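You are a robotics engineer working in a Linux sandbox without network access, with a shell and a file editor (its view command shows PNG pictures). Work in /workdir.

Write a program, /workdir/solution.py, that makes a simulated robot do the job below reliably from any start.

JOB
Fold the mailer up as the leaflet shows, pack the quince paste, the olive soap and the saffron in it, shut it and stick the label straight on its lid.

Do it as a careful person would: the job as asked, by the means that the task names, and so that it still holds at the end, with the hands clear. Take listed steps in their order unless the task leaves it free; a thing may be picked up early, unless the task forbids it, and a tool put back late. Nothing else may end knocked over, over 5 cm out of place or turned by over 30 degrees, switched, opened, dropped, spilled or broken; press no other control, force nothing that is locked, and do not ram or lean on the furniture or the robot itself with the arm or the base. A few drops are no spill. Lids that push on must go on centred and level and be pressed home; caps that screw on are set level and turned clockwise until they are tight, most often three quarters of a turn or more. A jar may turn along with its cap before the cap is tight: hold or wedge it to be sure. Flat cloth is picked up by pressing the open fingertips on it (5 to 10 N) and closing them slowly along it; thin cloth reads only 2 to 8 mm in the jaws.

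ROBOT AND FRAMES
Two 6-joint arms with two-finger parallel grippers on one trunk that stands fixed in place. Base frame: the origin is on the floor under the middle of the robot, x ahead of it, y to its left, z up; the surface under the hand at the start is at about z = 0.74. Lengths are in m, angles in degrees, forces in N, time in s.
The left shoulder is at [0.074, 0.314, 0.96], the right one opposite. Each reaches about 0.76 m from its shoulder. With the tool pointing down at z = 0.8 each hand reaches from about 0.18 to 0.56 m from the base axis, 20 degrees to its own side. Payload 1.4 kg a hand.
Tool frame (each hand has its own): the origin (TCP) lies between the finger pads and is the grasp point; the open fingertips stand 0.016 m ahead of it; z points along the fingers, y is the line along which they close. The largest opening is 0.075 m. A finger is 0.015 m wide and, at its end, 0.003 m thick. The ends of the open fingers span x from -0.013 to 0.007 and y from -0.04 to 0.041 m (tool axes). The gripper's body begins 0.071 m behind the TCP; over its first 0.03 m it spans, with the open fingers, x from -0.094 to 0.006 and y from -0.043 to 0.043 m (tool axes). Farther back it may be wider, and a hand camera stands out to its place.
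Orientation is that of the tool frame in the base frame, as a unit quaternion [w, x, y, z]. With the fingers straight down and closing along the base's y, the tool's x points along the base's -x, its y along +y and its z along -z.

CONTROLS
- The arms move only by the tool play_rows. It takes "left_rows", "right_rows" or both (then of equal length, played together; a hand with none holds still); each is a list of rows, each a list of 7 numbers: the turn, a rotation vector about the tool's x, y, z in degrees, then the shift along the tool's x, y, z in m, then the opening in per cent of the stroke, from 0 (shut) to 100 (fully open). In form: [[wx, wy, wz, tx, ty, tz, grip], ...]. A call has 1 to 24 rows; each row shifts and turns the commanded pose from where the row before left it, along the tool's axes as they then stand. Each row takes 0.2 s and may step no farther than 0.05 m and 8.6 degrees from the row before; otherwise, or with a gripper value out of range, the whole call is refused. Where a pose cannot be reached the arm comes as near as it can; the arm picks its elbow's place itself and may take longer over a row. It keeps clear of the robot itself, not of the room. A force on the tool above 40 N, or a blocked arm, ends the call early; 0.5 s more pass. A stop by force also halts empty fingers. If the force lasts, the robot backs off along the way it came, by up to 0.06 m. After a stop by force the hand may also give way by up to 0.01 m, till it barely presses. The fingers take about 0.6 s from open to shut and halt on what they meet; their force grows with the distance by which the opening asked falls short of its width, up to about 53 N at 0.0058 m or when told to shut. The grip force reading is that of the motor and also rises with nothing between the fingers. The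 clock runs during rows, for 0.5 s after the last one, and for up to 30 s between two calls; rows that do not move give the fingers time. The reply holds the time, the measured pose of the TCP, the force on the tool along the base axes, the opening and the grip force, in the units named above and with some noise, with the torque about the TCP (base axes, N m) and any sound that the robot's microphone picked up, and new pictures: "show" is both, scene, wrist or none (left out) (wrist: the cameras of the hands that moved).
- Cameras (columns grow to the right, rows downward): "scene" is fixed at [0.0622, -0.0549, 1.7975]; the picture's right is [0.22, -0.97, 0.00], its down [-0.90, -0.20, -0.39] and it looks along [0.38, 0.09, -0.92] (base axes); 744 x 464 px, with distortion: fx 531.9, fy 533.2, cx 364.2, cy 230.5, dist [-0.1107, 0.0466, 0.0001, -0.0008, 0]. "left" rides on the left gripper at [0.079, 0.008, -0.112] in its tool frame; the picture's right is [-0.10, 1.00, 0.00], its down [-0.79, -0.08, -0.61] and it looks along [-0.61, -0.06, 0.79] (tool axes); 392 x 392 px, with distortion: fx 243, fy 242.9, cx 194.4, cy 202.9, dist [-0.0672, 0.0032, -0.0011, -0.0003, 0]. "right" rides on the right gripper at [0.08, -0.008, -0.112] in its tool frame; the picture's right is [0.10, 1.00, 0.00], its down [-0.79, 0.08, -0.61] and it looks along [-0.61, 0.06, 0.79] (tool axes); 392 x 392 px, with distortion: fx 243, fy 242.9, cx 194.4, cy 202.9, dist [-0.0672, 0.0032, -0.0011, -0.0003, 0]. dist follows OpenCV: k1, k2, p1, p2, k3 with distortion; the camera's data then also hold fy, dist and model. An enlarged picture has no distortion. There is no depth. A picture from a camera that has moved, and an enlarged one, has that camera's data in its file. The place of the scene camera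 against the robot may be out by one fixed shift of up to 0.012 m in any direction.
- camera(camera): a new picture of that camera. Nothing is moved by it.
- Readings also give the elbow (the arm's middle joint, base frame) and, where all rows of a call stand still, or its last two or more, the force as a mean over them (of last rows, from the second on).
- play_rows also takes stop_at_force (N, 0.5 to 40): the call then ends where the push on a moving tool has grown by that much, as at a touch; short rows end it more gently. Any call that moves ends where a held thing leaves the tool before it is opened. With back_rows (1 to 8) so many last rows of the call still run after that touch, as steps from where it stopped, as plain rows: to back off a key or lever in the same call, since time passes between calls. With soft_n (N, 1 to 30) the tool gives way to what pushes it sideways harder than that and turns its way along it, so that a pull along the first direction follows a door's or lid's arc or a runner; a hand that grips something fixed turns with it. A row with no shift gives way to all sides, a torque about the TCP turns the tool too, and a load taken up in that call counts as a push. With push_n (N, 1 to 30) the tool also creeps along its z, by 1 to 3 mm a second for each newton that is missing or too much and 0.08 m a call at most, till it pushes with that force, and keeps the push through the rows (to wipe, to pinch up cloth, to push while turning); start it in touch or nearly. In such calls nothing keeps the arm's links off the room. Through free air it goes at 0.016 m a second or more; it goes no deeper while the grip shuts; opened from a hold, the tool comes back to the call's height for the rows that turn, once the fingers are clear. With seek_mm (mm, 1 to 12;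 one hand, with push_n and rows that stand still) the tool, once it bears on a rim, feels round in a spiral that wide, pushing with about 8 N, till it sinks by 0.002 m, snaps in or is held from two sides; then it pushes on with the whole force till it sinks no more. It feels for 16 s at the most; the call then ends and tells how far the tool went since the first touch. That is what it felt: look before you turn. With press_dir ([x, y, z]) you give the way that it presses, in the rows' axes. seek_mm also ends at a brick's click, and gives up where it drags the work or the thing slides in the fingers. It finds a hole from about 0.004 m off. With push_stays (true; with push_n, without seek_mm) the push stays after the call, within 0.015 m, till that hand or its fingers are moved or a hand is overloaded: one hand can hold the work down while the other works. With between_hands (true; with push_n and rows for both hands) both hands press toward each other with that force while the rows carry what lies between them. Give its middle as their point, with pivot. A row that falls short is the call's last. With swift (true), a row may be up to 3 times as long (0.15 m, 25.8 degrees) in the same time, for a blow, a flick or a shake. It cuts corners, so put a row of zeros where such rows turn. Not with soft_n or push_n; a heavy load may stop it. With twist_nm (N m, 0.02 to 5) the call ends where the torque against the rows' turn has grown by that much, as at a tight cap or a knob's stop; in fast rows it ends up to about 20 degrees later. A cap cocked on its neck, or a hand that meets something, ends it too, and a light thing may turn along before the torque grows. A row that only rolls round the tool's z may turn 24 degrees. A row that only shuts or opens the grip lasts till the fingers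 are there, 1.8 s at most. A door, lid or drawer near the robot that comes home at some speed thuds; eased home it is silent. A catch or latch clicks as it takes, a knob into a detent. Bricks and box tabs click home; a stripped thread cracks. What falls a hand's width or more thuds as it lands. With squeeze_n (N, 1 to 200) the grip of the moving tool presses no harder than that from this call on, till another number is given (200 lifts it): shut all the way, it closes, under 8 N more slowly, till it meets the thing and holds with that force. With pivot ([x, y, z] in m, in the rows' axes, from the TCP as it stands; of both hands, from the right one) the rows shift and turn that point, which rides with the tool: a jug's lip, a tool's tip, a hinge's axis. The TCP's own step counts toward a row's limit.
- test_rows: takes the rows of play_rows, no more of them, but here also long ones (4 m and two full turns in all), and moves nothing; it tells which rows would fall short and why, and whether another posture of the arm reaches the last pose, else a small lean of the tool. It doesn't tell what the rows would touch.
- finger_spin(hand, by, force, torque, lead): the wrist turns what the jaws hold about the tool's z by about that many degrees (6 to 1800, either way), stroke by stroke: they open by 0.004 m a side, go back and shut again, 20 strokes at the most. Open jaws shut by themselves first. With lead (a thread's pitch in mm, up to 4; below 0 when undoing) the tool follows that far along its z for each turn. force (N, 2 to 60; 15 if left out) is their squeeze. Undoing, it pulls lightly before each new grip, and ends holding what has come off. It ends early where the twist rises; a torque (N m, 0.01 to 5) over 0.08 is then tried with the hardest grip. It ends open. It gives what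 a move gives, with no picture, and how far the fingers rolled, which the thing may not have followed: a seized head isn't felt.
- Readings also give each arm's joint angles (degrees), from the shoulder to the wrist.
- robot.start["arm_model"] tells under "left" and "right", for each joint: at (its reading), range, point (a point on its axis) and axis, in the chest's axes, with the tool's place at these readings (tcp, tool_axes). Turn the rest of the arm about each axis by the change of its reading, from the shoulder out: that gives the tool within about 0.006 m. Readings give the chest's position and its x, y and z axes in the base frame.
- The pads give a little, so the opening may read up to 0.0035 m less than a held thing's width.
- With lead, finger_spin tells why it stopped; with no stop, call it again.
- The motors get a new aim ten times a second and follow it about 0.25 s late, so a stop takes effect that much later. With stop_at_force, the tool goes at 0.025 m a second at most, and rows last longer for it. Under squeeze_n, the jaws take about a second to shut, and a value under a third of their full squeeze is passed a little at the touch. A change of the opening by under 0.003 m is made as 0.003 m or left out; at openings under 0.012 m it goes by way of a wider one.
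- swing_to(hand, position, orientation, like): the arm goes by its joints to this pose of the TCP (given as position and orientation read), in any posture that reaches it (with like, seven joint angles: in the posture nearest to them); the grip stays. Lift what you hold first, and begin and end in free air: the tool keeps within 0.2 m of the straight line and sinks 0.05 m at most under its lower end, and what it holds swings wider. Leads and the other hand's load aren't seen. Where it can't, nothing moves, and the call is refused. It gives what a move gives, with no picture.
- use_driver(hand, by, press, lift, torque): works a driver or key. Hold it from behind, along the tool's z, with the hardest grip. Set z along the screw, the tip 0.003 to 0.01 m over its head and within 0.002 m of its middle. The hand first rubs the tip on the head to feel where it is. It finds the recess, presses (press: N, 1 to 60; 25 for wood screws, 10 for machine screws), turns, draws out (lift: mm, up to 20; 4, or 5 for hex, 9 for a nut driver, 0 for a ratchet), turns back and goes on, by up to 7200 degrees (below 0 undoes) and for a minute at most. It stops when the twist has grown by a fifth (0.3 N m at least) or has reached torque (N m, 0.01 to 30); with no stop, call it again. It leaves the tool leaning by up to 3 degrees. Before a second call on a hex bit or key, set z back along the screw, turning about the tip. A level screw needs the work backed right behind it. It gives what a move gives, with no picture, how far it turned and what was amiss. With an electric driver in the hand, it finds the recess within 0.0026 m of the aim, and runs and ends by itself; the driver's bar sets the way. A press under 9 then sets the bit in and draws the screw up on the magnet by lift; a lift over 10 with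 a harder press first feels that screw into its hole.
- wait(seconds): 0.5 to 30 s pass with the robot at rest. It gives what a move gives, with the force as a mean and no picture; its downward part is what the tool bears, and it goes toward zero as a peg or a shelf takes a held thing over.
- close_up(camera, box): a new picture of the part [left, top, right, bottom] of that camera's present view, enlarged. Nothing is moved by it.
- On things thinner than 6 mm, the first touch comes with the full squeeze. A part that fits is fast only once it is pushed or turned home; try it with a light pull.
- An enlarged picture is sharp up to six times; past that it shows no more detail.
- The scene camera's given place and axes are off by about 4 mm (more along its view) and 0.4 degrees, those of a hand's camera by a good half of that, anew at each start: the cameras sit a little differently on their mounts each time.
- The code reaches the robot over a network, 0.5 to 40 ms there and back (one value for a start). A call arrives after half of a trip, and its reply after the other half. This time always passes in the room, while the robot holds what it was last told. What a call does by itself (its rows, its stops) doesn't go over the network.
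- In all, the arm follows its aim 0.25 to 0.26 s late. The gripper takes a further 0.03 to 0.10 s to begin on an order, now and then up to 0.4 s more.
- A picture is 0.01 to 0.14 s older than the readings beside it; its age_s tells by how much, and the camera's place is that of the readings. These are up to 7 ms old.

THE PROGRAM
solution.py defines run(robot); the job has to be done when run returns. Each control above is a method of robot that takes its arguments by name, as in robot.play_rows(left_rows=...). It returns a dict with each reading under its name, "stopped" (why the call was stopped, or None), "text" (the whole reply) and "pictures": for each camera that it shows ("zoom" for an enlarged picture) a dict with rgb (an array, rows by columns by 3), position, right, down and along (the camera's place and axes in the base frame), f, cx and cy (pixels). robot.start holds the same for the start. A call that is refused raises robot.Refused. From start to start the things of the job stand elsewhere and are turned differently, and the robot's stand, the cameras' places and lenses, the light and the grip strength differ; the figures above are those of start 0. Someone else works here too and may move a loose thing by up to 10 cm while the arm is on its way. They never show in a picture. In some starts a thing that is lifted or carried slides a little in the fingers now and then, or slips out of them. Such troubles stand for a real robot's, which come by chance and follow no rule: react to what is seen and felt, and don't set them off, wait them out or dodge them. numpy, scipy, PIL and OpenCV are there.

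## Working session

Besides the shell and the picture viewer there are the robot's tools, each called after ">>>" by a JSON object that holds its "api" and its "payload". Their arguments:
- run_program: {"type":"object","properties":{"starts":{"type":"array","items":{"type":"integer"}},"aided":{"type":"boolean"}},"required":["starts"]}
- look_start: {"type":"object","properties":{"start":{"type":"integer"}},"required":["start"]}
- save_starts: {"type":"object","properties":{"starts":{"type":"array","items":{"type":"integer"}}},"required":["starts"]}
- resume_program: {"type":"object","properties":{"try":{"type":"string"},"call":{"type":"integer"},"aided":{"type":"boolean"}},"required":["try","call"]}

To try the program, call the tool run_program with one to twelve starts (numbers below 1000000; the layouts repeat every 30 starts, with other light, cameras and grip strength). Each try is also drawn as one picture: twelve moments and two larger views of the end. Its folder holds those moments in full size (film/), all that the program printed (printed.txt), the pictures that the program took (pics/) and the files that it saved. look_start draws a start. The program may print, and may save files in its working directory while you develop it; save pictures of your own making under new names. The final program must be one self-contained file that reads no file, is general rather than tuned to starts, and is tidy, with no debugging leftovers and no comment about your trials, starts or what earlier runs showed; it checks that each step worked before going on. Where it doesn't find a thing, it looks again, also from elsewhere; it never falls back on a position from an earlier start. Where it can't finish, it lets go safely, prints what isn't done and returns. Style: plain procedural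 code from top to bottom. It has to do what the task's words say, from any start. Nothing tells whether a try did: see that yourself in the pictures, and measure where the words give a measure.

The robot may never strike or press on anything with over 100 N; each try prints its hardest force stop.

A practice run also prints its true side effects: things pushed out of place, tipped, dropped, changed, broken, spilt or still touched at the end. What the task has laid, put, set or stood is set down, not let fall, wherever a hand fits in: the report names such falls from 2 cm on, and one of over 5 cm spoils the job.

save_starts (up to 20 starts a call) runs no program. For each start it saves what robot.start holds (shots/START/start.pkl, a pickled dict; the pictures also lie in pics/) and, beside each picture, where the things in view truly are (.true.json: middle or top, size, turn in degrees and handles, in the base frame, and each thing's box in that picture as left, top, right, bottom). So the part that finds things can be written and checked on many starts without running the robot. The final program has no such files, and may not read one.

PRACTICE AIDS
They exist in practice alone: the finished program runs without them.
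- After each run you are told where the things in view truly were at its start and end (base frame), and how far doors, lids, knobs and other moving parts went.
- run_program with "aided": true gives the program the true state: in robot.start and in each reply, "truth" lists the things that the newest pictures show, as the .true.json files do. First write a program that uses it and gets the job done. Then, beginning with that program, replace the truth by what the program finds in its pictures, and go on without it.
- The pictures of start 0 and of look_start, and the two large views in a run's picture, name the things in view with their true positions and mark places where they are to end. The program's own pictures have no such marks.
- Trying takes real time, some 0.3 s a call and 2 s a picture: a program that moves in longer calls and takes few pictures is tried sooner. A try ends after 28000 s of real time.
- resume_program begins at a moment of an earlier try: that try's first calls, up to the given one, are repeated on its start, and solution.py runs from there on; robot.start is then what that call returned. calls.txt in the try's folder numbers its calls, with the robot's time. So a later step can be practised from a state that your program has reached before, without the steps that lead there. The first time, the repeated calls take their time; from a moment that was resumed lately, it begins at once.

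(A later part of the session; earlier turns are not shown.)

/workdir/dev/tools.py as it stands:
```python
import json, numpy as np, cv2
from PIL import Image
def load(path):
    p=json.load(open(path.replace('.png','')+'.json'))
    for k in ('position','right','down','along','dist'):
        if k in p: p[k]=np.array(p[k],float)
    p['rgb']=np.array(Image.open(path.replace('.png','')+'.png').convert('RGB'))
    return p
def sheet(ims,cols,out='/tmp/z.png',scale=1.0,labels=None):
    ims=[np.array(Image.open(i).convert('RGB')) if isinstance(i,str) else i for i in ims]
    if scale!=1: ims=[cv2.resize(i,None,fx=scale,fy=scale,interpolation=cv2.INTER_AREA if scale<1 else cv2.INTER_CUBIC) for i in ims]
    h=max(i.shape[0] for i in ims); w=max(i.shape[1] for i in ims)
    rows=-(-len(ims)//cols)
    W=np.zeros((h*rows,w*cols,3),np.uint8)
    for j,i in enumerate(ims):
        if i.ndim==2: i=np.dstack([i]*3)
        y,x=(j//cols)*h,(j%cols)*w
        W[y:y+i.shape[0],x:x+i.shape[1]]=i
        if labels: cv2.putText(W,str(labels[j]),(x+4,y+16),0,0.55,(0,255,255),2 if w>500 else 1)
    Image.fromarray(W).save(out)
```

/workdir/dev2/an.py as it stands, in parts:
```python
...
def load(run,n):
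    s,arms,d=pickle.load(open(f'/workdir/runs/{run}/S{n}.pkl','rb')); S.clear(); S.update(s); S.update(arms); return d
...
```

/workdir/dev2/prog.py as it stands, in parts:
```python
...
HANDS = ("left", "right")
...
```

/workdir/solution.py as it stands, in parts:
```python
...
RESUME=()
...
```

```bash
cd /workdir; cat src/6_fold.py
```

```text
# ---------------------------------------------------------------- laying the blank out

WORK_PLACE = level(0.41, 0.10, 0)
ROOM = cv2.distanceTransform(1 - blank_mask(0, 0.4, 0.002), cv2.DIST_L2, 5) * 0.002
FINGERS = np.array([(x, y, -d) for d in np.arange(0, 0.07, 0.002) for x in np.linspace(0.006, -0.008 - 0.67 * d, 5)
                    for y in np.array([-1, 1]) * np.interp(d, [0, 0.03, 0.07], [0.003, 0.007, 0.022])])


def next_place(obstacles):
    """Where one stroke should take the blank: on towards the work place, and clear of the obstacles."""
    def cost(goal):
        cells = [apply(np.linalg.inv(M), obstacles)[:, 1::-1] / 0.002 + 200 for M in between(S["M"], goal, 5)]
        room = np.array([ROOM[tuple(np.int32(np.clip(c, 0, 400)).T)].min() for c in cells])
        distance, angle = apart(goal, WORK_PLACE)
        return 4 * np.maximum(0.02 - room, 0).sum() + distance * np.interp(angle, [10, 40], [1, 0.4]) + 0.003 * angle
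    yaw = yaw_of(S["M"])
    turns = np.clip(-yaw, -48, 48) * np.array([1, 0.6, 0.3, 0])
    goals = [level(x, y, yaw + turn) for x in np.arange(0.32, 0.48, 0.015) for y in np.arange(0.0, 0.21, 0.02)
             for turn in turns]
    return min((goal for goal in goals if apart(S["M"], goal)[0] < 0.13), key=cost)


def drag(goal, force=8):
    """Slides and turns the blank with one fingertip of each hand pressed on it."""
    start, turn = S["M"], yaw_of(np.linalg.inv(S["M"]) @ goal)
    down, ways = [], []
    for hand in HANDS:
        spot = start[:3, :3].T @ rot(UP, 12 - turn / 2) @ [0, -0.095 * SIGN[hand], CARD / 2]
        points = np.array([apply(M, spot) for M in [start, *between(start, goal, 8)]])
        out = (points - shoulder(hand)) * [1, 1, 0]
        lean = max(0.1, 3 * (np.linalg.norm(out, axis=1).max() - 0.44))
        R = tool_axes(lean * unit(out.mean(0)) + 0.1 * SIGN[hand] * Y - UP, -X)
        down.append(resting(frame(R, points[0])))
        ways.append([(resting(frame(R, b)), force * (0.55 * start[:3, :3].T @ unit(b - a) - UP))
                     for a, b in zip(points, points[1:])])
    fly("left", *(raised(T, 0.04) for T in down), gap=0.0)
    go("left", *([T, (T, -force * UP)] for T in down))
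    go("left", *ways, step=0.012, hold=2)
    go("left", *([aimed(hand), raised(aimed(hand), 0.04)] for hand in HANDS), step=0.02)
    park()


def lay_out():
    """Brings the blank to the work place, its lid to the left, and refines the arms' calibration there."""
    obstacles = np.vstack([find_leaflet(), *(rim(*thing) for thing in S["things"].values())])
    find_blank()
    for _ in range(14):
        goal = next_place(obstacles)
        if np.all(np.less(apart(S["M"], goal), (0.015, 8))):
            break
        drag(goal)
        if find_blank() and np.all(np.less(apart(S["M"], WORK_PLACE), (0.03, 10))):
            break
    require(np.all(np.less(apart(S["M"], WORK_PLACE), (0.035, 10))), "the blank can't be brought to the work place")
    for hand in HANDS:
        sight(hand, VIEWS[3:])


# ---------------------------------------------------------------- the front and back walls

def home(hand):
    s = SIGN[hand]
    return frame(tool_axes([0.15, 0.3 * s, -1], -X), [0.32, 0.06 - 0.3 * s, 0.93])


def press(hand, spot, pointing, force, via=(0, -0.02, 0.06), camera=-X):
    """Holds the card down with the shut fingers."""
    T = resting(at(spot, pointing, camera))
    fly(hand, shifted(T, via), gap=0.0)
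    go(hand, [raised(T, 0.01), T, (raised(T, -0.001), -force * UP)], step=0.015)


def unpress(hand, via=(0, -0.02, 0.07)):
    T = aimed(hand)
    go(hand, [T, raised(T, 0.012), shifted(T, via)], step=0.025)


def against(name, angles, spot, R):
    """The pose in which the shut fingers just touch the panel's outer face at spot, and the way into that face."""
    F = panel_frames({**S["angles"], **angles})[name]
    points = FINGERS @ (F[:3, :3].T @ R).T + [*spot, 0]
    depth = max(p[2] for p in points if within(name, p)) + CARD / 2
    return S["M"] @ frame(R, apply(F, [*spot, -depth])), F[:3, 2]


def sweep(name, spot, keys, axes, step=8):
    """A way that pushes a panel round its crease; each key is its angle, the force and what `axes` takes."""
    keys, way = np.array(keys, float), []
    for a, b in zip(keys, keys[1:]):
        for angle, force, *attitude in np.linspace(a, b, int(abs(b[0] - a[0]) / step) + 2)[bool(way):]:
            T, inward = against(name, {name: angle}, spot, axes(*attitude))
            way.append((T, force * inward))
    return way


def break_crease(name, along, length, hand="left", angle=55):
    """Lifts a flat flap: one finger pins its crease, the other grips its edge, and the hand rolls over."""
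    _, point, axis, _ = PANELS[name]
    out, crease = np.cross(UP, axis), point + along * X
    pointing, arm = -UP - 0.05 * out, S[hand]
    inner = -np.sign(tool_axes(pointing, -X)[:, 1] @ out)

    def astride(gap, height):
        return finger(at(crease + (gap / 2 - 0.0005) * out + height * UP, pointing, -X), x=-0.001)

    def rolled(degrees):
        load = np.interp(degrees, [20, 45], [1, 0.55]) * (-22 * UP - out)
        return turned(astride(length, 0), crease - 0.002 * out, axis, degrees), load
    wide = min(length + 0.011, STROKE)
    fly(hand, astride(wide - 0.007, 0.03), gap=wide)
    arm["contact"] = np.array([-0.001, 0, 0])
    low = astride(wide - 0.007, 0)
    go(hand, [raised(low, 0.007), raised(low, 0.003), low, (low, -UP), (low, -12 * UP)])
    arm["contact"] = np.array([-0.001, inner * length / 4, 0])
    go(hand, (astride(length, 0), -14 * UP), gap=0.0, squeeze_n=8, hold=2)
    go(hand, rolled(0), squeeze_n=12, hold=2)
    arm["contact"] = np.array([-0.001, inner * (length / 2 + 0.002), 0])
    go(hand, [rolled(b) for b in (0, 3, 6, 9, 12, 14)])
    go(hand, [rolled(b) for b in (14, 14, 17, 20, 23, 26, 30, *np.linspace(35, angle, 4))], squeeze_n=18, hold=3)
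    go(hand, turned(astride(length + 0.008, 0.003), crease, axis, angle), gap=STROKE, squeeze_n=200, hold=1)
    arm["contact"] = np.zeros(3)
    fly(hand, [turned(astride(length + 0.008, 0.05), crease, axis, angle / 2), parked(hand)], hold=1)


def fold(name, usual, least, action, tries=3):
    """Repeats the action till the crease is seen to rest at the least angle; `usual` is where it is looked for."""
    for _ in range(tries):
        action()
        see({name: usual})
        if S["angles"][name] >= least:
            return
    raise Trouble(f"the {name} doesn't stay folded")


def lift_flaps():
    """Leaves the front wall and the tuck flap standing off the table, so that a finger can get under them."""
    fold("front", 22, 15, lambda: break_crease("front", -0.045, 0.0643), tries=5)
    fold("tuck", 20, 14, lambda: break_crease("tuck", 0.0, 0.0589), tries=5)


def behind_back(radius, angle, force, inward=0.0, steep=0.55):
    """The left fingers at this radius and angle from the back wall's crease, pushing round it."""
    r = rot(X, angle) @ Y
    return at([0.02, 0.054, 0] + radius * r, [0.4, -0.75, -steep], -X), force * np.cross(X, r) - inward * r


def tuck_grip(back, tuck, radius=0.033):
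    """The left hand's pose that pinches the tuck flap from its free edge while the lid lies in line with the back wall."""
    F = panel_frames({"back": back, "tuck": tuck})["tuck"]
    return S["M"] @ F @ frame(tool_axes([0.5, -0.87, 0], -X), [-0.015, 0.2237 + radius, 0])


def pinch_tuck():
    """Tells whether the left hand has got the tuck flap."""
    end = tuck_grip(0, 30)
    way = [frame(end[:3, :3], tuck_grip(0, S["angles"]["tuck"], radius)[:3, 3]) for radius in (0.095, 0.07, 0.052)]
    fly("left", raised(way[0], 0.015), gap=0.026)
    go("left", [way[0], way[1], (way[2], NO_FORCE, 0.026), (end, NO_FORCE, 0.018)], hold=1)
    go("left", end, gap=0.0, squeeze_n=200, hold=1)
    if opening("left") > 0.001:
        return True
    go("left", [(end, NO_FORCE, 0.02), way[1], raised(way[0], 0.04)], step=0.015)
    return False


def raise_back():
    """Draws the tuck flap up and pulls the lid taut by it, so that only the back wall's crease gives."""
    def drawn(angle, pull=0.0, bend=0.0, gap=0.0):
        r = rot(X, angle) @ Y
        return tuck_grip(angle, np.interp(angle, [0, 60], [30, 5])), pull * r + bend * np.cross(X, r), gap
    press("right", (-0.02, 0.025, CARD / 2), [0.15, 0.4, -0.9], 20)
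    require(pinch_tuck(), "the tuck flap can't be gripped")
    go("left", [drawn(0, 3), drawn(4, 5, 0.5), *(drawn(angle, 5, 1.7) for angle in range(12, 105, 10))],
       (aimed("right"), -20 * UP - 2 * Y), step=0.016, hold=3)
    go("left", [drawn(90, 1, 0.7), drawn(75, 0, 0.3), drawn(55)], step=0.025)
    go("left", [drawn(55, gap=0.02)] * 2 + [backed(drawn(55)[0], 0.045)], step=0.02)
    fly("left", behind_back(0.25, 33, 0, 0, 0.4)[0], gap=0.0)
    go("left", [behind_back(0.14, 28, 0, 0, 0.3), behind_back(0.054, 36, 0, 0, 0.3)], step=0.025)
    unpress("right", (0, -0.03, 0.02))


def crease_back():
    """Bends the back wall far over, so that it springs back to upright."""
    press("right", (-0.04, -0.03, CARD / 2), [0.45, 0.7, -0.63], 14, (0, -0.005, 0.02))
    go("left", [behind_back(*key) for key in ((0.054, 80, 2.5, 1, 0.4), (0.054, 100, 4.5, 1, 0.55), (0.055, 115, 4.5, 1, 0.8),
                                              (0.055, 125, 4.5, 1, 0.8), (0.055, 132, 4.5, 1, 0.8))])
    go("left", [behind_back(0.057, 138, 8, 1, 0.8), behind_back(0.057, 147, 16, -2, 0.9)], (aimed("right"), -6 * UP),
       step=0.004, hold=3)
    for force in (20, 24, 28):
        go("left", behind_back(0.057, 150, force, -3, 0.9), hold=5)
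        if fingertip("left")[2] < 0.027:
            break
    pause(4)
    go("left", [behind_back(0.055, angle, force, 0, 0.7)
                for angle, force in ((140, 4), (125, 2), (110, 1), (95, 0), (80, 0), (70, 0))], step=0.012)
    go("left", backed(aimed("left"), 0.08), step=0.03)
    unpress("right")
    fly("left", at([-0.1, 0.2, 0.27], [0.5, -0.2, -0.8], -X), home("right"), hold=1)


def fold_back_wall():
    raise_back()
    crease_back()
    see({"back": 82, "lid": 0, "tuck": 25})
    require(S["angles"]["back"] > 65, "the back wall doesn't stay up")


def push_front_wall(top=148):
    """Holds the floor down and bends the front wall far over, so that it springs back to upright."""
    def way(keys, step=8):
        return sweep("front", (0.05, -0.108), keys, lambda y, z: tool_axes([0.1, y, z], -X), step)
    start, steep, flat = S["angles"]["front"], (0.57, -0.82), (0.75, -0.66)
    fly("left", at([-0.1, -0.01, 0.24], [0.5, 0, -0.8], -X))
    press("left", (-0.035, 0.018, CARD / 2), [0.4, 0.08, -0.85], 22)
    rising = way([(start, 0, *steep), (start + 20, 3.5, *steep), (max(70, start + 30), 4.5, *steep), (133, 4.5, *flat)], 6)
    fly("right", shifted(rising[0][0], [0, -0.015, 0.05]), gap=0.0)
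    go("right", [shifted(rising[0][0], -0.014 * Y), rising[0][0]], step=0.012)
    go("right", rising)
    go("right", way([(133, 4.5, *flat), (140, 9, *flat), (top, 18, *flat)], 4), (aimed("left"), -10 * UP), hold=3)
    pause(3)
    go("right", way([(top, 14, *flat), (138, 4, *flat), (100, 0, *flat), (65, 0, *flat)], 15), step=0.012)
    go("right", backed(aimed("right"), 0.07), step=0.03)
    unpress("left", (0, -0.02, 0.1))
    fly("left", at([-0.13, -0.01, 0.26], [0.5, 0, -0.8], -X), home("right"), hold=1)


def fold_front_wall():
    fold("front", 84, 68, push_front_wall, tries=2)


# ---------------------------------------------------------------- holding and carrying the mailer

def standby(hand):
    s = SIGN[hand]
    return at([0.24 * s, -0.07, 0.15], [-0.4 * s, 0.15, -1], -Y)


def pinch(hand, x=0.055, lean=0.6, wall=86, height=0.036):
    """Takes hold of the front wall, which the hand will keep at the angle `wall` once the mailer is set down."""
    s = SIGN[hand]

    def grip(angle):
        return panel_frames({"front": angle})["front"] @ frame(tool_axes([-s * lean, 1, 0], s * X), [s * x, -0.054 - height, 0])
    loose = grip(S["angles"]["front"])
    fly(hand, shifted(S["M"] @ loose, [0, -0.007, 0.06]), gap=0.034)
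    go(hand, S["M"] @ loose, step=0.015)
    go(hand, S["M"] @ loose, gap=0.0, squeeze_n=200, hold=1)
    S["held"], S["angles"]["front"] = (hand, loose, grip(wall)), wall


def follow():
    """Takes the mailer's pose from the hand that holds it."""
    hand, _, firm = S["held"]
    T = pose(hand)
    yaw = yaw_of(T @ np.linalg.inv(firm))
    S["M"] = level(*(T[:3, 3] - rot(UP, yaw) @ firm[:3, 3])[:2], yaw)


def carry(goal, rise=0.01):
    """Carries the mailer just clear of the table and holds it down at the goal."""
    hand, loose, firm = S["held"]
    way = [raised(M @ loose, rise) for M in [S["M"], *between(S["M"], goal, 8)]]
    go(hand, [aimed(hand), *way, goal @ loose, (goal @ firm, -8 * UP)], step=0.015, turn=6, hold=1)
    follow()


def let_go():
    hand, _, firm = S["held"]
    go(hand, S["M"] @ firm)
    go(hand, aimed(hand), gap=0.019, hold=1)
    go(hand, backed(aimed(hand), 0.06), step=0.025)
    S["held"] = None


def hand_over(hand, goal, **grip):
    """Lets the mailer go, looks where it stands, takes it with this hand and sets it down at the goal."""
    if S["held"]:
        holder = S["held"][0]
        let_go()
        fly(holder, standby(holder), hold=1)
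    see({"front": S["angles"]["front"]})
    pinch(hand, **grip)
    carry(goal)


# ---------------------------------------------------------------- the ears and the side walls

def leaning(s, outward, back, camera):
    """Tool axes for the mailer's side s: the hand leans outward and to the back; camera is that one's bearing."""
    mirror = np.array([s, 1, 1])
    return tool_axes(-mirror * [*np.tan(np.radians([outward, back])), 1], mirror * (rot(UP, camera) @ X))


def push_ear(hand, wall, top=155):
    """Bends an ear far in, so that it springs back to square."""
    s, name = SIGN[hand], f"{hand} {wall} ear"
    start = S["angles"][name]
    if wall == "back":
        spot, last = (0.131 * s, 0.072), (33, -40, 265)
        keys = [(20, 2, 44, -10, 285), (45, 2.3, 42, -28, 270), (75, 2.3, 38, -40, 255), (top, 2.3, *last)]
        first = (44, 0, 285) if start < 10 else keys[1][2:]
    else:
        spot, last = (0.127 * s, -0.087), (34, -7, 330)
        keys, first = [(20, 2, *last), (90, 2.3, *last), (top - 5, 2.3, *last)], last
    keys = [(start - 18, 0, *first), (start, 0, *first), *(key for key in keys if key[0] > start + 10)]
    way = sweep(name, spot, keys, lambda *attitude: leaning(s, *attitude))
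    fly(hand, shifted(backed(way[0][0], 0.04), [0.02 * s, 0, 0.03]), gap=0.0)
    go(hand, way[0][0], step=0.02)
    go(hand, way, step=0.01)
    pause(2)
    go(hand, sweep(name, spot, [keys[-1], (110, 0.5, *last), (65, 0, *last)], lambda *attitude: leaning(s, *attitude), 15),
       step=0.015)
    go(hand, backed(aimed(hand), 0.06), step=0.03)
    fly(hand, standby(hand), hold=1)
    follow()


def fold_ears(hand):
    see({"back": S["angles"]["back"], "lid": S["angles"]["lid"], f"{hand} back ear": -25, f"{hand} front ear": -20})
    for wall in ("back", "front"):
        fold(f"{hand} {wall} ear", 82, 68, lambda: push_ear(hand, wall), tries=2)


def stand_back_wall_up(hand):
    """Draws the lid forward by its wing; the back wall has to be upright for a side to close over its ear."""
    s = SIGN[hand]
    way = [against(f"{hand} wing", {"back": angle, "lid": 0}, (0.127 * s, 0.178), leaning(s, 55, -15, 290))[0]
           for angle in (58, 70, 80, 90, 100)]
    fly(hand, shifted(way[0], [0.035 * s, 0, 0.02]), gap=0.0)
    go(hand, way, step=0.015, hold=1)
    go(hand, [way[2], shifted(way[2], [0.035 * s, 0, 0.02])], step=0.012)


def roll_side(hand):
    """Tips the mailer to get under its side flap, pushes that up, and rolls it in over the ears with open jaws."""
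    s, (holder, loose, firm) = SIGN[hand], S["held"]

    def tip(x, z, lean, force=(0, 0), gap=0.0, y=-0.008):
        R = leaning(s, lean, np.interp(lean, [15, 45], [-26, -15]), np.interp(lean, [40, 48], [270, 290]))
        T = finger(S["M"] @ frame(R, [s * x, y, z]), y=-np.sign(R[0, 1]) * s * gap / 2)
        return T, np.array([s * force[0], 0, force[1]]), gap

    def circling(centre, radius, angle, lean, force, gap=0.0, back=0.0):
        c, d = cos_sin(angle)
        return tip(centre[0] + radius * c, centre[1] + radius * d, lean, (-force * d - back, force * c), gap)

    def rolled(angle, lean, back=4):
        gap = (0.008 - 0.047 * cos_sin(angle)[0]) / cos_sin(lean)[0]
        return circling((0.088, 0.067), 0.047, angle, lean, 4, min(gap, STROKE), back)

    def tipped(angle):
        return turned(S["M"] @ firm, -0.093 * s * X, -s * Y, angle), -6 * UP
    fly(hand, tip(0.24, 0.046, 48, y=-0.022)[0], gap=0.0)
    go(holder, [tipped(angle) for angle in (0, 5, 10, 16)], step=0.015, hold=1)
    go(hand, tip(0.198, 0.042, 48, y=-0.015), step=0.015)
    go(hand, [tip(0.194, 0.046, 48, (0, 0.5)), tip(0.192, 0.05, 48, (0, 1)), tip(0.19, 0.053, 48, (-0.5, 1.2)),
              tip(0.187, 0.055, 48, (-0.5, 1.2))],
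       [tipped(11), tipped(7), tipped(3), (S["M"] @ firm, s * X - 10 * UP)], step=0.003)
    follow()
    firm = hinge(-0.054 * Y, -X, 91 - S["angles"]["front"]) @ firm
    S["held"], S["angles"]["front"] = (holder, loose, firm), 91
    go(hand, [circling((0.093, 0), 0.108, angle, lean, 1.6) for angle, lean in ((38, 48), (50, 48), (65, 48), (80, 46), (92, 44))],
       (S["M"] @ firm, 1.5 * s * X - 10 * UP), step=0.01)
    go(hand, [circling((0.089, 0.067), 0.046, angle, 44, force, gap) for angle, force, gap in (
        (105, 2.5, 0.025), (110, 3, 0.05), (120, 3.5, STROKE), (135, 4, STROKE), (150, 4, STROKE))],
       (S["M"] @ firm, 3 * s * X - 12 * UP), step=0.006)
    go(hand, [rolled(*key) for key in ((162, 44, 1), (174, 42, 2), (186, 38, 3), (198, 31), (210, 24), (222, 16), (235, 8, 3))],
       step=0.005)


def latch_side(hand):
    """Squeezes the rolled side, and draws it down in the jaws if need be, till its tabs click into their slots."""
    s = SIGN[hand]

    def jaws(z, force, gap, x=0.0895):
        return S["M"] @ frame(leaning(s, 0, -26, 270), [s * x, -0.008, z]), -force * UP, gap
    heard = go(hand, jaws(0.016, 1, 0.032, 0.079), (aimed(OTHER[hand]), -12 * UP), step=0.004, hold=1)
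    heard += go(hand, jaws(0.017, -1, 0.0), step=0.0025, hold=3, squeeze_n=200)
    for _ in range(4):
        if "click" in heard:
            break
        heard += go(hand, [jaws(0.017, 0, 0.014)] * 2 + [jaws(0.034, 0, 0.014)], hold=1)
        heard += go(hand, [jaws(0.034, 0, 0.0)] * 4 + [jaws(0.034, 4, 0.0), jaws(0.018, 5, 0.0)], step=0.003, hold=1, squeeze_n=4)
        heard += go(hand, jaws(0.017, 0, 0.0), squeeze_n=200, hold=3)
    go(hand, [jaws(0.017, 0, 0.024)] * 3 + [jaws(0.09, 0, 0.024)], step=0.025)
    fly(hand, standby(hand), hold=1)
    require("click" in heard, f"the {hand} side's tabs don't click")


def fold_side(hand):
    stand_back_wall_up(hand)
    roll_side(hand)
    latch_side(hand)
    follow()
    S["angles"].update({"back": 90, f"{hand} front ear": 90, f"{hand} back ear": 90, f"{hand} top": 80, f"{hand} inner": 100})
    see({f"{hand} outer": 90, "lid": -8})
    require(S["angles"][f"{hand} outer"] > 82, f"the {hand} side doesn't stay up")


def fold_right_side():
    pinch("left", 0.045, 0.35)
    carry(level(0.42, 0.15, -98))
    hand_over("left", level(0.42, 0.15, -98))
    fold_ears("right")
    fold_side("right")


def fold_left_side():
    hand_over("right", level(0.42, 0.11, -86), x=0.045)
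    fold_ears("left")
    fold_side("left")
```

```bash
cd /workdir; cat src/7_close.py src/8_run.py; cat dev2/build.py dev2/hooks.py; cat /tmp/s; cat /tmp/v.py
```

```text
# ---------------------------------------------------------------- packing and shutting

LID_HINGE = np.array([0.053, 0.065])
LID_LENGTH = 0.1047


def pack_cartons():
    """The quince paste pushes the soap over to the left, and the saffron pushes both."""
    hand_over("right", level(0.40, 0.10, -92), x=0.045, wall=89)
    let_go()
    park()
    pack("olive soap", (-0.032,))
    pack("quince paste", (0.026, 0.002))
    pack("saffron", (0.052, 0.045))


def push_wing(hand):
    """Pushes a wing in with one finger and squeezes it flat on the lid, so that it springs back to square."""
    s, held = SIGN[hand], aimed(OTHER[hand])
    lid = panel_frames({"back": 91, "lid": -12})["lid"]
    R = tool_axes([-s * cos_sin(50)[1], -cos_sin(50)[0], 0], s * X)

    def tip(angle, gap, force=0.0):
        (c, d), radius = cos_sin(angle), np.interp(angle, [20, 50], [0.046, 0.042])
        depth = radius * d + np.interp(angle, [0, 20, 50, 90, 140], [-0.005, 0.004, 0.002, 0.001, 0.004])
        point = [s * (0.0865 + radius * c + 0.0015 * d), np.interp(angle, [40, 80], [0.166, 0.176]), depth - gap / 2]
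        return S["M"] @ lid @ frame(R, point), lid[:3, :3] @ [-s * force * d, 0, force * c], gap
    start = tip(-25, 0.02)[0]
    fly(hand, shifted(backed(start, 0.03), [0.01 * s, 0, 0.02]), gap=0.02)
    go(hand, start, (held, -16 * UP), step=0.02)
    go(hand, [tip(-5, 0.02), tip(10, 0.03, 2), tip(25, 0.045, 3), tip(45, 0.06, 2.5)], step=0.006)
    go(hand, [tip(angle, 0.07, 1.9) for angle in (58, 72, 85, 100, 115, 130)])
    go(hand, [tip(140, 0.056, 1.5), (S["M"] @ lid @ frame(R, [0.046 * s, 0.178, 0.005]), -s * X, 0.0)], step=0.003, hold=3,
       squeeze_n=200)
    pause(3)
    go(hand, [tip(140, 0.056)] + [tip(angle, 0.07) for angle in (120, 100, 80)])
    go(hand, shifted(backed(aimed(hand), 0.04), [0.02 * s, 0, 0.02]), (held, -8 * UP), step=0.03)
    fly(hand, standby(hand), hold=1)
    follow()


def fold_wings():
    hand_over("right", level(0.41, 0.07, -78), x=0.045, wall=88)
    fold("left wing", 97, 84, lambda: push_wing("left"), tries=1)
    hand_over("left", level(0.41, 0.10, -98), x=0.04, lean=1.1, wall=88, height=0.045)
    fold("right wing", 97, 84, lambda: push_wing("right"), tries=1)


def on_tuck(lid, tuck, x=0.04, radius=0.038):
    """The right hand's pose that pinches the tuck flap from its right corner."""
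    c, d = cos_sin(42)
    F = panel_frames({"back": 91, "lid": lid, "tuck": tuck})["tuck"]
    return S["M"] @ F @ frame(tool_axes([-d, -c, 0], X), [x, 0.2237 + radius, 0])


def bend_tuck():
    """Pinches the tuck flap and rolls it in past square; the right hand keeps it there."""
    start = on_tuck(-12, 18)
    fly("right", backed(start, 0.07), gap=0.052)
    go("right", start, step=0.02)
    go("right", start, gap=0.0, squeeze_n=200, hold=1)
    go("right", [(on_tuck(np.interp(angle, [18, 80], [-12, -21]), angle), np.interp(angle, [18, 50], [0, 1]) * (2 * Y - 6 * UP))
                 for angle in np.linspace(18, 108, 13)[1:]], step=0.01, turn=6)


def ridge_axes(lid):
    return leaning(-1, 45, np.interp(lid, [-20, 0, 25, 50, 62, 80, 90], [10, 7, -6, -22, -25, 0, 5]), 0)


def astride_ridge(lid, tuck, radius, force, extra=0.0):
    """The left jaws over the ridge of lid and tuck flap: one finger on the flap at this radius, one behind the lid."""
    m, n, R = np.array(cos_sin(lid)), np.array(cos_sin(lid + tuck)), ridge_axes(lid)
    p = LID_HINGE + LID_LENGTH * np.array([-m[1], m[0]]) + radius * np.array([-n[1], n[0]]) + CARD / 2 * n
    gap = min(((LID_HINGE - p) @ m + CARD / 2) / abs(R[1:, 1] @ m) + extra, STROKE)
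    return finger(S["M"] @ frame(R, [-0.012, *p]), 0.006, -np.sign(R[1, 1]) * gap / 2), np.array([0, *force]), gap


def on_lid(lid, force, gap=0.044):
    """The left hand's rear finger on the lid near the ridge."""
    m, R = np.array(cos_sin(lid)), ridge_axes(lid)
    p = LID_HINGE + (LID_LENGTH - 0.033) * np.array([-m[1], m[0]]) + CARD / 2 * m
    return finger(S["M"] @ frame(R, [-0.012, *p]), 0.006, np.sign(R[1, 1]) * gap / 2), -force * UP, gap


def take_over_tuck():
    """The left jaws come down over the ridge and keep the flap bent, and the right hand leaves."""
    first = astride_ridge(-17, 106, 0.047, (0, 0), 0.016)
    fly("left", [S["M"] @ frame(leaning(-1, 40, -12, 0), [-0.1, -0.02, 0.2]), shifted(first[0], [-0.03, 0, 0.025])], gap=0.068)
    go("left", [first, astride_ridge(-17, 110, 0.047, (0.2, -4), 0.008)])
    go("right", aimed("right"))
    go("right", aimed("right"), gap=0.012, hold=1)
    go("right", [on_tuck(-21, 105, 0.05, 0.07), on_tuck(-21, 95, 0.08, 0.085)], step=0.015)
    fly("right", standby("right"))


def lower_lid():
    """Swings the lid down till the tuck flap is inside the front wall, and presses it home."""
    go("left", [astride_ridge(*key) for key in (
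        (-10, 114, 0.047, (0.5, -4.8), 0.002), (0, 114, 0.047, (0.6, -4.6)), (12, 114, 0.047, (0.6, -4.5)),
        (25, 114, 0.047, (1, -4.5)), (38, 114, 0.047, (1.2, -4.2)), (50, 114, 0.047, (1.5, -4)),
        (56, 114, 0.046, (1.5, -4)), (63, 114, 0.044, (1.5, -4.2)))], step=0.005, hold=1)
    go("left", [on_lid(72, 4.5), on_lid(80, 4.5), on_lid(90, 5)], step=0.004)
    go("left", on_lid(90, 10), hold=5)
    end = on_lid(90, 0)[0]
    go("left", [end, raised(end, 0.01), shifted(end, [0, -0.02, 0.09])])
    park()


def shut_lid():
    carry(level(0.41, 0.10, -90))
    bend_tuck()
    let_go()
    take_over_tuck()
    lower_lid()
    S["angles"]["tuck"] = 88
    see({"lid": 88})
    require(S["angles"]["lid"] > 84, "the lid doesn't stay shut")


# ---------------------------------------------------------------- the label

LABEL_PLACE = np.array([0.019, 0.0, 0.064])


def label_grip(pitch, turn):
    """The hand's pose on the label's free end, in the label's frame: the jaws' plane is pitched, the hand turned in it."""
    return frame(rot(X, -pitch) @ rot(UP, turn) @ tool_axes(Y, X), [0, -0.029, 0.003])


def laying(turn, slope, pitch, height=0.0):
    """The hand's pose with the label's far end over its place on the lid and its near end raised by the slope."""
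    far = LABEL_PLACE + [0, 0.042, height]
    return S["M"] @ frame(label_grip(pitch, turn)[:3, :3], far + rot(X, -slope) @ (-0.071 * Y))


def take_label():
    """Pinches the end that overhangs the feeder and peels the label off; returns the hand's turn on it."""
    L = find("label")
    grips = [(pitch, turn) for pitch in (30, 40, 50) for turn in (-15, 0, -25, 15)]
    usable = [grip for grip in grips if fits("right", L @ label_grip(*grip), 0.03, but=["label", "feeder"])
              and best_joints("right", laying(grip[1], 8, 30))[1] < 0.5]
    pitch, turn = usable[0] if usable else min(grips, key=lambda grip: best_joints("right", L @ label_grip(*grip))[1])

    def moved(back, up):
        return L @ shift([0, -back, up]) @ label_grip(pitch, turn)
    fly("right", [moved(0.02, 0.1), moved(0.03, 0.03)], gap=0.034)
    go("right", [moved(0.022, 0), moved(0, 0)], step=0.01, hold=1)
    go("right", moved(0, 0), gap=0.0, squeeze_n=15, hold=2)
    go("right", [moved(-0.003, 0.012), moved(-0.008, 0.03), moved(-0.01, 0.055)], step=0.004)
    go("right", moved(0, 0.11), step=0.015)
    return turn


def lay_label(turn):
    """Lays the label down from its far end on; the left hand keeps it there while the right slides off the glue."""
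    fly("right", laying(turn, 30, 30, 0.05))
    go("right", laying(turn, 30, 30, 0.008), hold=1)
    go("right", [laying(turn, slope, max(slope, 26)) for slope in (30, 20, 12, 8)], step=0.004, hold=1)
    press("left", LABEL_PLACE + 0.016 * Y, [0.6, -0.25, -0.8], 7, (0, 0, 0.04), camera=0.3 * Y - X)
    end = aimed("right")
    go("right", end, gap=0.006, hold=2)
    go("right", [shifted(end, [0, -0.016, 0.002]), shifted(end, [0, -0.026, 0.004])], step=0.004)
    go("right", [shifted(end, [0, -0.028, 0.03]), shifted(end, [0.1, -0.01, 0.06])], step=0.02)
    fly("right", parked("right"))
    unpress("left", (0, 0, 0.025))


def press_label():
    """Dabs the label down along its whole length."""
    def over(y, height):
        return finger(at(LABEL_PLACE + [0, y, height], [0.05, 0.25, -1], -Y), x=0.006)
    fly("left", over(0.012, 0.02), gap=0.03)
    for y in (0.012, -0.001, -0.013, -0.025, -0.037, 0.025, 0.037):
        go("left", [over(y, 0.008), over(y, 0.002), over(y, 0), *[(over(y, -0.001), -8 * UP)] * 3, over(y, 0), over(y, 0.008)],
           step=0.012)
    go("left", over(0, 0.05), step=0.02)
    park()


def stick_label():
    lay_label(take_label())
    press_label()


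# ---------------------------------------------------------------- the job

STEPS = [(survey, "find the mailer"), (clear_table, "clear the place of work"), (lay_out, "lay the blank out"),
         (lift_flaps, "break the first creases"), (fold_back_wall, "fold the back wall"),
         (fold_front_wall, "fold the front wall"), (fold_right_side, "fold the right side"),
         (fold_left_side, "fold the left side"), (pack_cartons, "pack the cartons"), (fold_wings, "fold the wings"),
         (shut_lid, "shut the lid"), (stick_label, "stick the label on")]


def withdraw():
    """Takes all force off, opens the hands and parks them."""
    for hand in HANDS:
        try:
            go(hand, pose(hand), gap=min(opening(hand) + 0.015, STROKE), hold=2)
            go(hand, raised(backed(aimed(hand), 0.04), 0.05), step=0.015)
            fly(hand, parked(hand))
        except Trouble as trouble:
            print(f"The {hand} hand stays where it is: {trouble}.")
    S.update(held=None, load=None)


def run(robot):
    begin(robot)
    for k, (step, _) in enumerate(STEPS):
        try:
            step()
        except Trouble as trouble:
            print(f"Gave up: {trouble}. Not done: {', '.join(name for _, name in STEPS[k:])}.")
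            withdraw()
            return
    print("The mailer is folded, packed, shut and labelled.")
"""python3 dev2/build.py            -> the plain program in solution.py (and dev2/prog.py)
python3 dev2/build.py 'code' [RUN N] -> program + hooks; code runs in place of run()'s body (steps(a,b) runs steps)."""
import sys,glob,textwrap
src='\n\n'.join(open(f).read().strip('\n')+'\n' for f in sorted(glob.glob('/workdir/src/[0-9]*.py')))
open('/workdir/dev2/prog.py','w').write(src)
if len(sys.argv)>1:
    if sys.argv[1]=='-': sys.exit()
    src+='\n\n'+open('/workdir/dev2/hooks.py').read()+f'\nRESUME={tuple(sys.argv[2:4])!r}\n\ndef experiment():\n'+textwrap.indent(sys.argv[1],'    ')+'\n'
open('/workdir/solution.py','w').write(src)
# ================= development hooks
import re as _re, sys as _sys, pickle as _pk, traceback as _tb, time as _time, functools as _ft
D = dict(n=0, truth={}, gauge=np.eye(4), log=[], shots=[], cheat=False, depth=0, fresh=[])
_NAMES = {"front wall": "front", "back wall": "back", "lid": "lid", "tuck flap": "tuck"}
for _s in HANDS:
    for _a, _b in (("front ear", "front ear"), ("back ear", "back ear"), ("lid wing", "wing"), ("outer wall", "outer"), ("wall top", "top"), ("inner wall", "inner")):
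        _NAMES[f"{_s} {_a}"] = f"{_s} {_b}"
def _short(k): return ''.join(w[0] for w in k.split()).upper() if ' ' in k else k[:2]
def say(*a): print(*a, file=D['out'])
def true_angles(): return {_NAMES[k[7:]]: t["now"] for k, t in D["truth"].items() if "now" in t and k[7:] in _NAMES}
def true_pose(name="mailer"):
    t = D["truth"].get(name)
    if t is None: return None
    z = TABLE + CARD / 2 if name == "mailer" else t["centre"][2] - t["size"][2] / 2
    return D["gauge"] @ level(*t["centre"][:2], t["yaw"], z)
def fmt(T): return 'None' if T is None else f"({T[0,3]*1000:.0f},{T[1,3]*1000:.0f},{yaw_of(T):.1f})"
def off(A, B):
    if A is None or B is None: return '-'
    E = np.linalg.inv(B) @ A
    return f"[{E[0,3]*1000:.1f},{E[1,3]*1000:.1f},{yaw_of(E):.1f}]"
def state():
    M = true_pose()
    return f"M{fmt(M)} t{D['truth'].get('mailer',{}).get('tilt')} mine{off(S['M'], M)} " + ' '.join(f"{_short(k)}{v:.0f}" for k, v in sorted(true_angles().items()) if abs(v) > 1.5)
_call = call
def call(name, **kw):
    r = _call(name, **kw)
    D["n"] += 1
    if name == "test_rows":
        if "fall short" in r["text"]: say(f"  ?? {D['n']} {[f.name + ':' + str(f.lineno) for f in _tb.extract_stack()[-5:-2]]} " + _re.sub(r"(, \d+)+ ", "..", r["text"])[:200])
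        return r
    if "truth" in r:
        D["truth"].update({t["name"]: t for t in r["truth"]}); D["fresh"] = [t["name"] for t in r["truth"]]
    stack = [f.name for f in _tb.extract_stack() if f.filename == say.__code__.co_filename and f.name not in ('call', 'drive', 'go', 'fly', 'wrapper', 'run', 'experiment', 'steps', '<lambda>')]
    line = next((f.lineno for f in _tb.extract_stack()[::-1] if f.name == stack[-1]), 0) if stack else 0
    if "left_position" in r:
        Mi = np.linalg.inv(S["M"]); s = f"{D['n']} {r.get('time_s', 0):.0f}s {stack[-1] if stack else ''}:{line}"
        for h in HANDS:
            if h + "_rows" in kw:
                T, A = pose(h), aimed(h)
                s += f" |{h[0]} p{np.round(apply(Mi, T[:3, 3]) * 1000).astype(int).tolist()} e{np.round(Mi[:3, :3] @ (T[:3, 3] - A[:3, 3]) * 1000).astype(int).tolist()} F{np.round(Mi[:3, :3] @ r[h + '_ft_force']).astype(int).tolist()} g{r[h + '_opening'] * 1000:.0f}"
        s = s.replace(', ', ',')
        if "truth" in r: s += ' |' + state()
        heard = [l for l in r["text"].splitlines() if "heard" in l.lower()]
        if r.get("stopped") or "out of reach" in r["text"] or heard:
            note = f"  !! {D['n']} {stack[-1] if stack else ''}:{line} {r.get('stopped') or ''} {' '.join(heard)} " + ' '.join(l for l in r['text'].splitlines() if 'out of reach' in l)[:200]
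            s += '\n' + note
            if "held thing" not in note: say(note[:260])
        print(s, file=D['calls'])
        D["log"].append(dict(n=D["n"], fn=stack, line=line, q={h: joints(h) for h in HANDS}, aim={h: S[h]["aim"] for h in HANDS}, gap={h: r[h + "_opening"] for h in HANDS},
                             F={h: r[h + "_ft_force"] for h in HANDS}, errors={h: S[h]["errors"] for h in HANDS}, M=S["M"], true=true_pose(), angles=true_angles(), mine=dict(S["angles"])))
    return r
_snapshot = snapshot
def snapshot(camera, box=None):
    pic = _snapshot(camera, box)
    stack = [f.name for f in _tb.extract_stack() if f.filename == say.__code__.co_filename and f.name not in ('wrapper', 'run', 'experiment', 'steps', '<lambda>', 'snapshot')]
    D["shots"].append(dict(n=D["n"], fn=stack, pic={k: (cv2.imencode('.png', v)[1] if k == 'rgb' else v) for k, v in pic.items() if k != 'log'}, truth=dict(D["truth"]), fresh=D["fresh"], gauge=D["gauge"],
                           M=S["M"], angles=dict(S["angles"]), q={h: joints(h) for h in HANDS}, tip={h: pose(h) for h in HANDS}, gap={h: opening(h) for h in HANDS}, held=S["held"], ask=D.get("ask"),
                           things=dict(S["things"])))
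    return pic
def checkpoint():
    _pk.dump(({k: v for k, v in S.items() if k != "robot" and k not in HANDS}, {h: {**S[h], "sightings": S[h]["sightings"] if not S["angles"] else []} for h in HANDS},
              {k: D[k] for k in ("n", "truth", "gauge")}), open(f"S{D['n']}.pkl", "wb"))
def _wrap(name, save):
    f = globals()[name]
    @_ft.wraps(f)
    def wrapper(*a, **kw):
        if save and not __import__('os').path.exists(f"S{D['n']}.pkl"): checkpoint()
        n0, t0 = D["n"], S["reply"].get("time_s", 0)
        args = ','.join(fmt(x) if isinstance(x, np.ndarray) and x.shape == (4, 4) else str(x) for x in a if not callable(x))
        D["depth"] += 1
        try:
            r = f(*a, **kw)
        except Trouble as e:
            say(f"{'.' * D['depth']}{name}({args}) @{n0}-{D['n']} TROUBLE {e} {state()}"); raise
        finally:
            D["depth"] -= 1
        extra = state()
        if name == "find": extra = f"{fmt(r)} off{off(r, true_pose(a[0]))}" + ('' if S["things"][a[0]][1] == SIZES[a[0]] else ' STANDS')
        if name in ("pick", "shove", "stow"):
            t = D["truth"].get(a[0]); extra = f"{r} " + (f"{fmt(true_pose(a[0]))} in box{off(true_pose(a[0]), true_pose())} z{t['centre'][2]} t{t['tilt']}" if t else '')
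        if name in ("take_label", "lay_label", "press_label"):
            t = D["truth"].get("label"); extra += f" label{off(true_pose('label'), true_pose())} z{t['foot_top_z']} t{t['tilt']}" if t else ''
        if name == "sight": extra = f"{len(S[a[0]]['sightings'])} views miss{np.round(calibrate(a[0]), 1)} err{np.round(S[a[0]]['errors'][:6], 1)} {np.round(S[a[0]]['errors'][6:9] * 1000)}"; args = a[0]
        say(f"{'.' * (D['depth'] + 1)}{name}({args}) @{n0}-{D['n']} {S['reply'].get('time_s', 0):.0f}s {extra}")
        return r
    globals()[name] = wrapper
_find_blank = find_blank
def find_blank():
    r = _find_blank()
    if "mailer" in D["truth"] and not D.get("gauged"):
        D["gauge"] = np.eye(4); D["gauge"] = S["M"] @ np.linalg.inv(true_pose()); D["gauged"] = True
    return r
_see = see
def see(creases={}, **kw):
    D["ask"] = dict(creases)
    if not D["cheat"]:
        r = _see(creases, **kw)
        ta = true_angles()
        say('.' * (D['depth'] + 1) + f"see @{D['n']} {off(S['M'], true_pose())} " + ' '.join(f"{_short(k)}{S['angles'][k]:.0f}/{ta.get(k, np.nan):.0f}" for k in creases))
        return r
    F = panel_frames({**S["angles"], **creases})
    pts = np.vstack([apply(S["M"] @ F[k], np.c_[p[3], np.zeros(len(p[3]))]) for k, p in PANELS.items()])
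    scene_of(pts, 0.03)
    for h in HANDS:
        if not (S["held"] and S["held"][0] == h): snapshot(h)
    for k in creases:
        if not any(_NAMES.get(t[7:]) == k for t in D["fresh"]):
            scene_of(apply(S["M"] @ F[k], np.c_[PANELS[k][3], np.zeros(len(PANELS[k][3]))]), 0.0)
    S["M"] = true_pose(); S["M"] = level(*S["M"][:2, 3], yaw_of(S["M"]))
    ta = true_angles()
    S["angles"].update({k: ta.get(k, v) for k, v in creases.items()})
for _n in ("sight find shove pick drag break_crease raise_back crease_back push_front_wall pinch carry hand_over push_ear stand_back_wall_up roll_side latch_side "
           "stow pack push_wing bend_tuck take_over_tuck lower_lid take_label lay_label press_label").split():
    if _n in globals(): _wrap(_n, _n not in ("find", "sight", "pick"))
def steps(a=0, b=99, cheat=None):
    if cheat is not None: D["cheat"] = cheat
    for k, (step, name) in list(enumerate(STEPS))[a:b]:
        checkpoint(); say(f"== {k} {step.__name__} @{D['n']} {S['reply'].get('time_s', 0):.0f}s real {_time.time() - D['t0']:.0f}s cpu {_time.process_time():.0f}s")
        step()
def run(robot):
    D.update(out=open("log.txt", "w", buffering=1), calls=open("calls_log.txt", "w", buffering=1), t0=_time.time(), n=0, log=[], shots=[], truth={}, gauge=np.eye(4), gauged=False)
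    np.set_printoptions(precision=1, suppress=True)
    if not RESUME: begin(robot)
    else:
        S["robot"] = robot
        s, arms, d = _pk.load(open(f"/workdir/runs/{RESUME[0]}/S{RESUME[1]}.pkl", "rb"))
        S.update(s); S.update(arms); D.update(d, gauged=True)
    try:
        experiment()
    except Trouble as e:
        say("TROUBLE", e, [f"{f.name}:{f.lineno}" for f in _tb.extract_tb(e.__traceback__) if f.name not in ('wrapper', 'run', 'experiment', 'steps', 'require')])
        try:
            scene_of(apply(S["M"], corners([0.4, 0.4, 0.2])), 0); [snapshot(h) for h in HANDS]
        except Exception: pass
    except Exception:
        say(_tb.format_exc()[-900:])
    finally:
        checkpoint(); say(f"== end @{D['n']} {S['reply'].get('time_s', 0):.0f}s real {_time.time() - D['t0']:.0f}s cpu {_time.process_time():.0f}s", state())
        _pk.dump(D["log"], open("log.pkl", "wb")); _pk.dump(D["shots"], open("shots.pkl", "wb"))
#!/bin/bash
# summary of a run's starts: /tmp/s [prefix] [tail lines]
cd /workdir; p=${1:-$(ls runs | tail -1 | cut -c1-3)}
for d in runs/${p}_*; do echo "## $d"; tail -${2:-3} $d/log.txt | cut -c1-${3:-230}; done
"""sheet of a run's shots: /tmp/v.py run cols [indices] [width]"""
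import sys; sys.path[:0]=['/workdir/dev2','/workdir/dev']
from an import *
from tools import sheet
sh=shots(sys.argv[1]); idx=eval(sys.argv[3]) if sys.argv[3:] and sys.argv[3] else range(len(sh)); w=int(sys.argv[4]) if sys.argv[4:] else 392
ims=[cv2.imdecode(sh[i]['pic']['rgb'],1) for i in idx]
sheet([cv2.resize(im,None,fx=w/im.shape[1],fy=w/im.shape[1],interpolation=cv2.INTER_AREA) for im in ims],int(sys.argv[2]),labels=[f"{i} n{sh[i]['n']} {sh[i]['pic']['camera']}" for i in idx])
```

```bash
cd /workdir; python3 - <<'E'
import re
s=open('dev2/hooks.py').read()
s=s.replace('''        s, arms, d = _pk.load(open(f"/workdir/runs/{RESUME[0]}/S{RESUME[1]}.pkl", "rb"))
''','''        cands = [_pk.load(open(f"/workdir/runs/{a}/S{b}.pkl", "rb")) for a, b in zip(RESUME[::2], RESUME[1::2])]
        s, arms, d = min(cands, key=lambda c: np.abs(np.array(c[0]["reply"]["chest position"]) - robot.start.get("chest position", 0)).sum() * 1000 + sum(np.abs(np.array(c[0]["reply"][h + "_joint angles"]) - robot.start.get(h + "_joint angles", 0)).sum() for h in HANDS) + abs(c[0]["reply"]["time_s"] - robot.start.get("time_s", 0)))
''')
open('dev2/hooks.py','w').write(s)
s=open('dev2/build.py').read()
s=s.replace("sys.argv[2:4]","sys.argv[2:]")
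open('dev2/build.py','w').write(s)
E
python3 dev2/build.py 'steps(0,12,cheat=True)'
```

```text
(no output)
```

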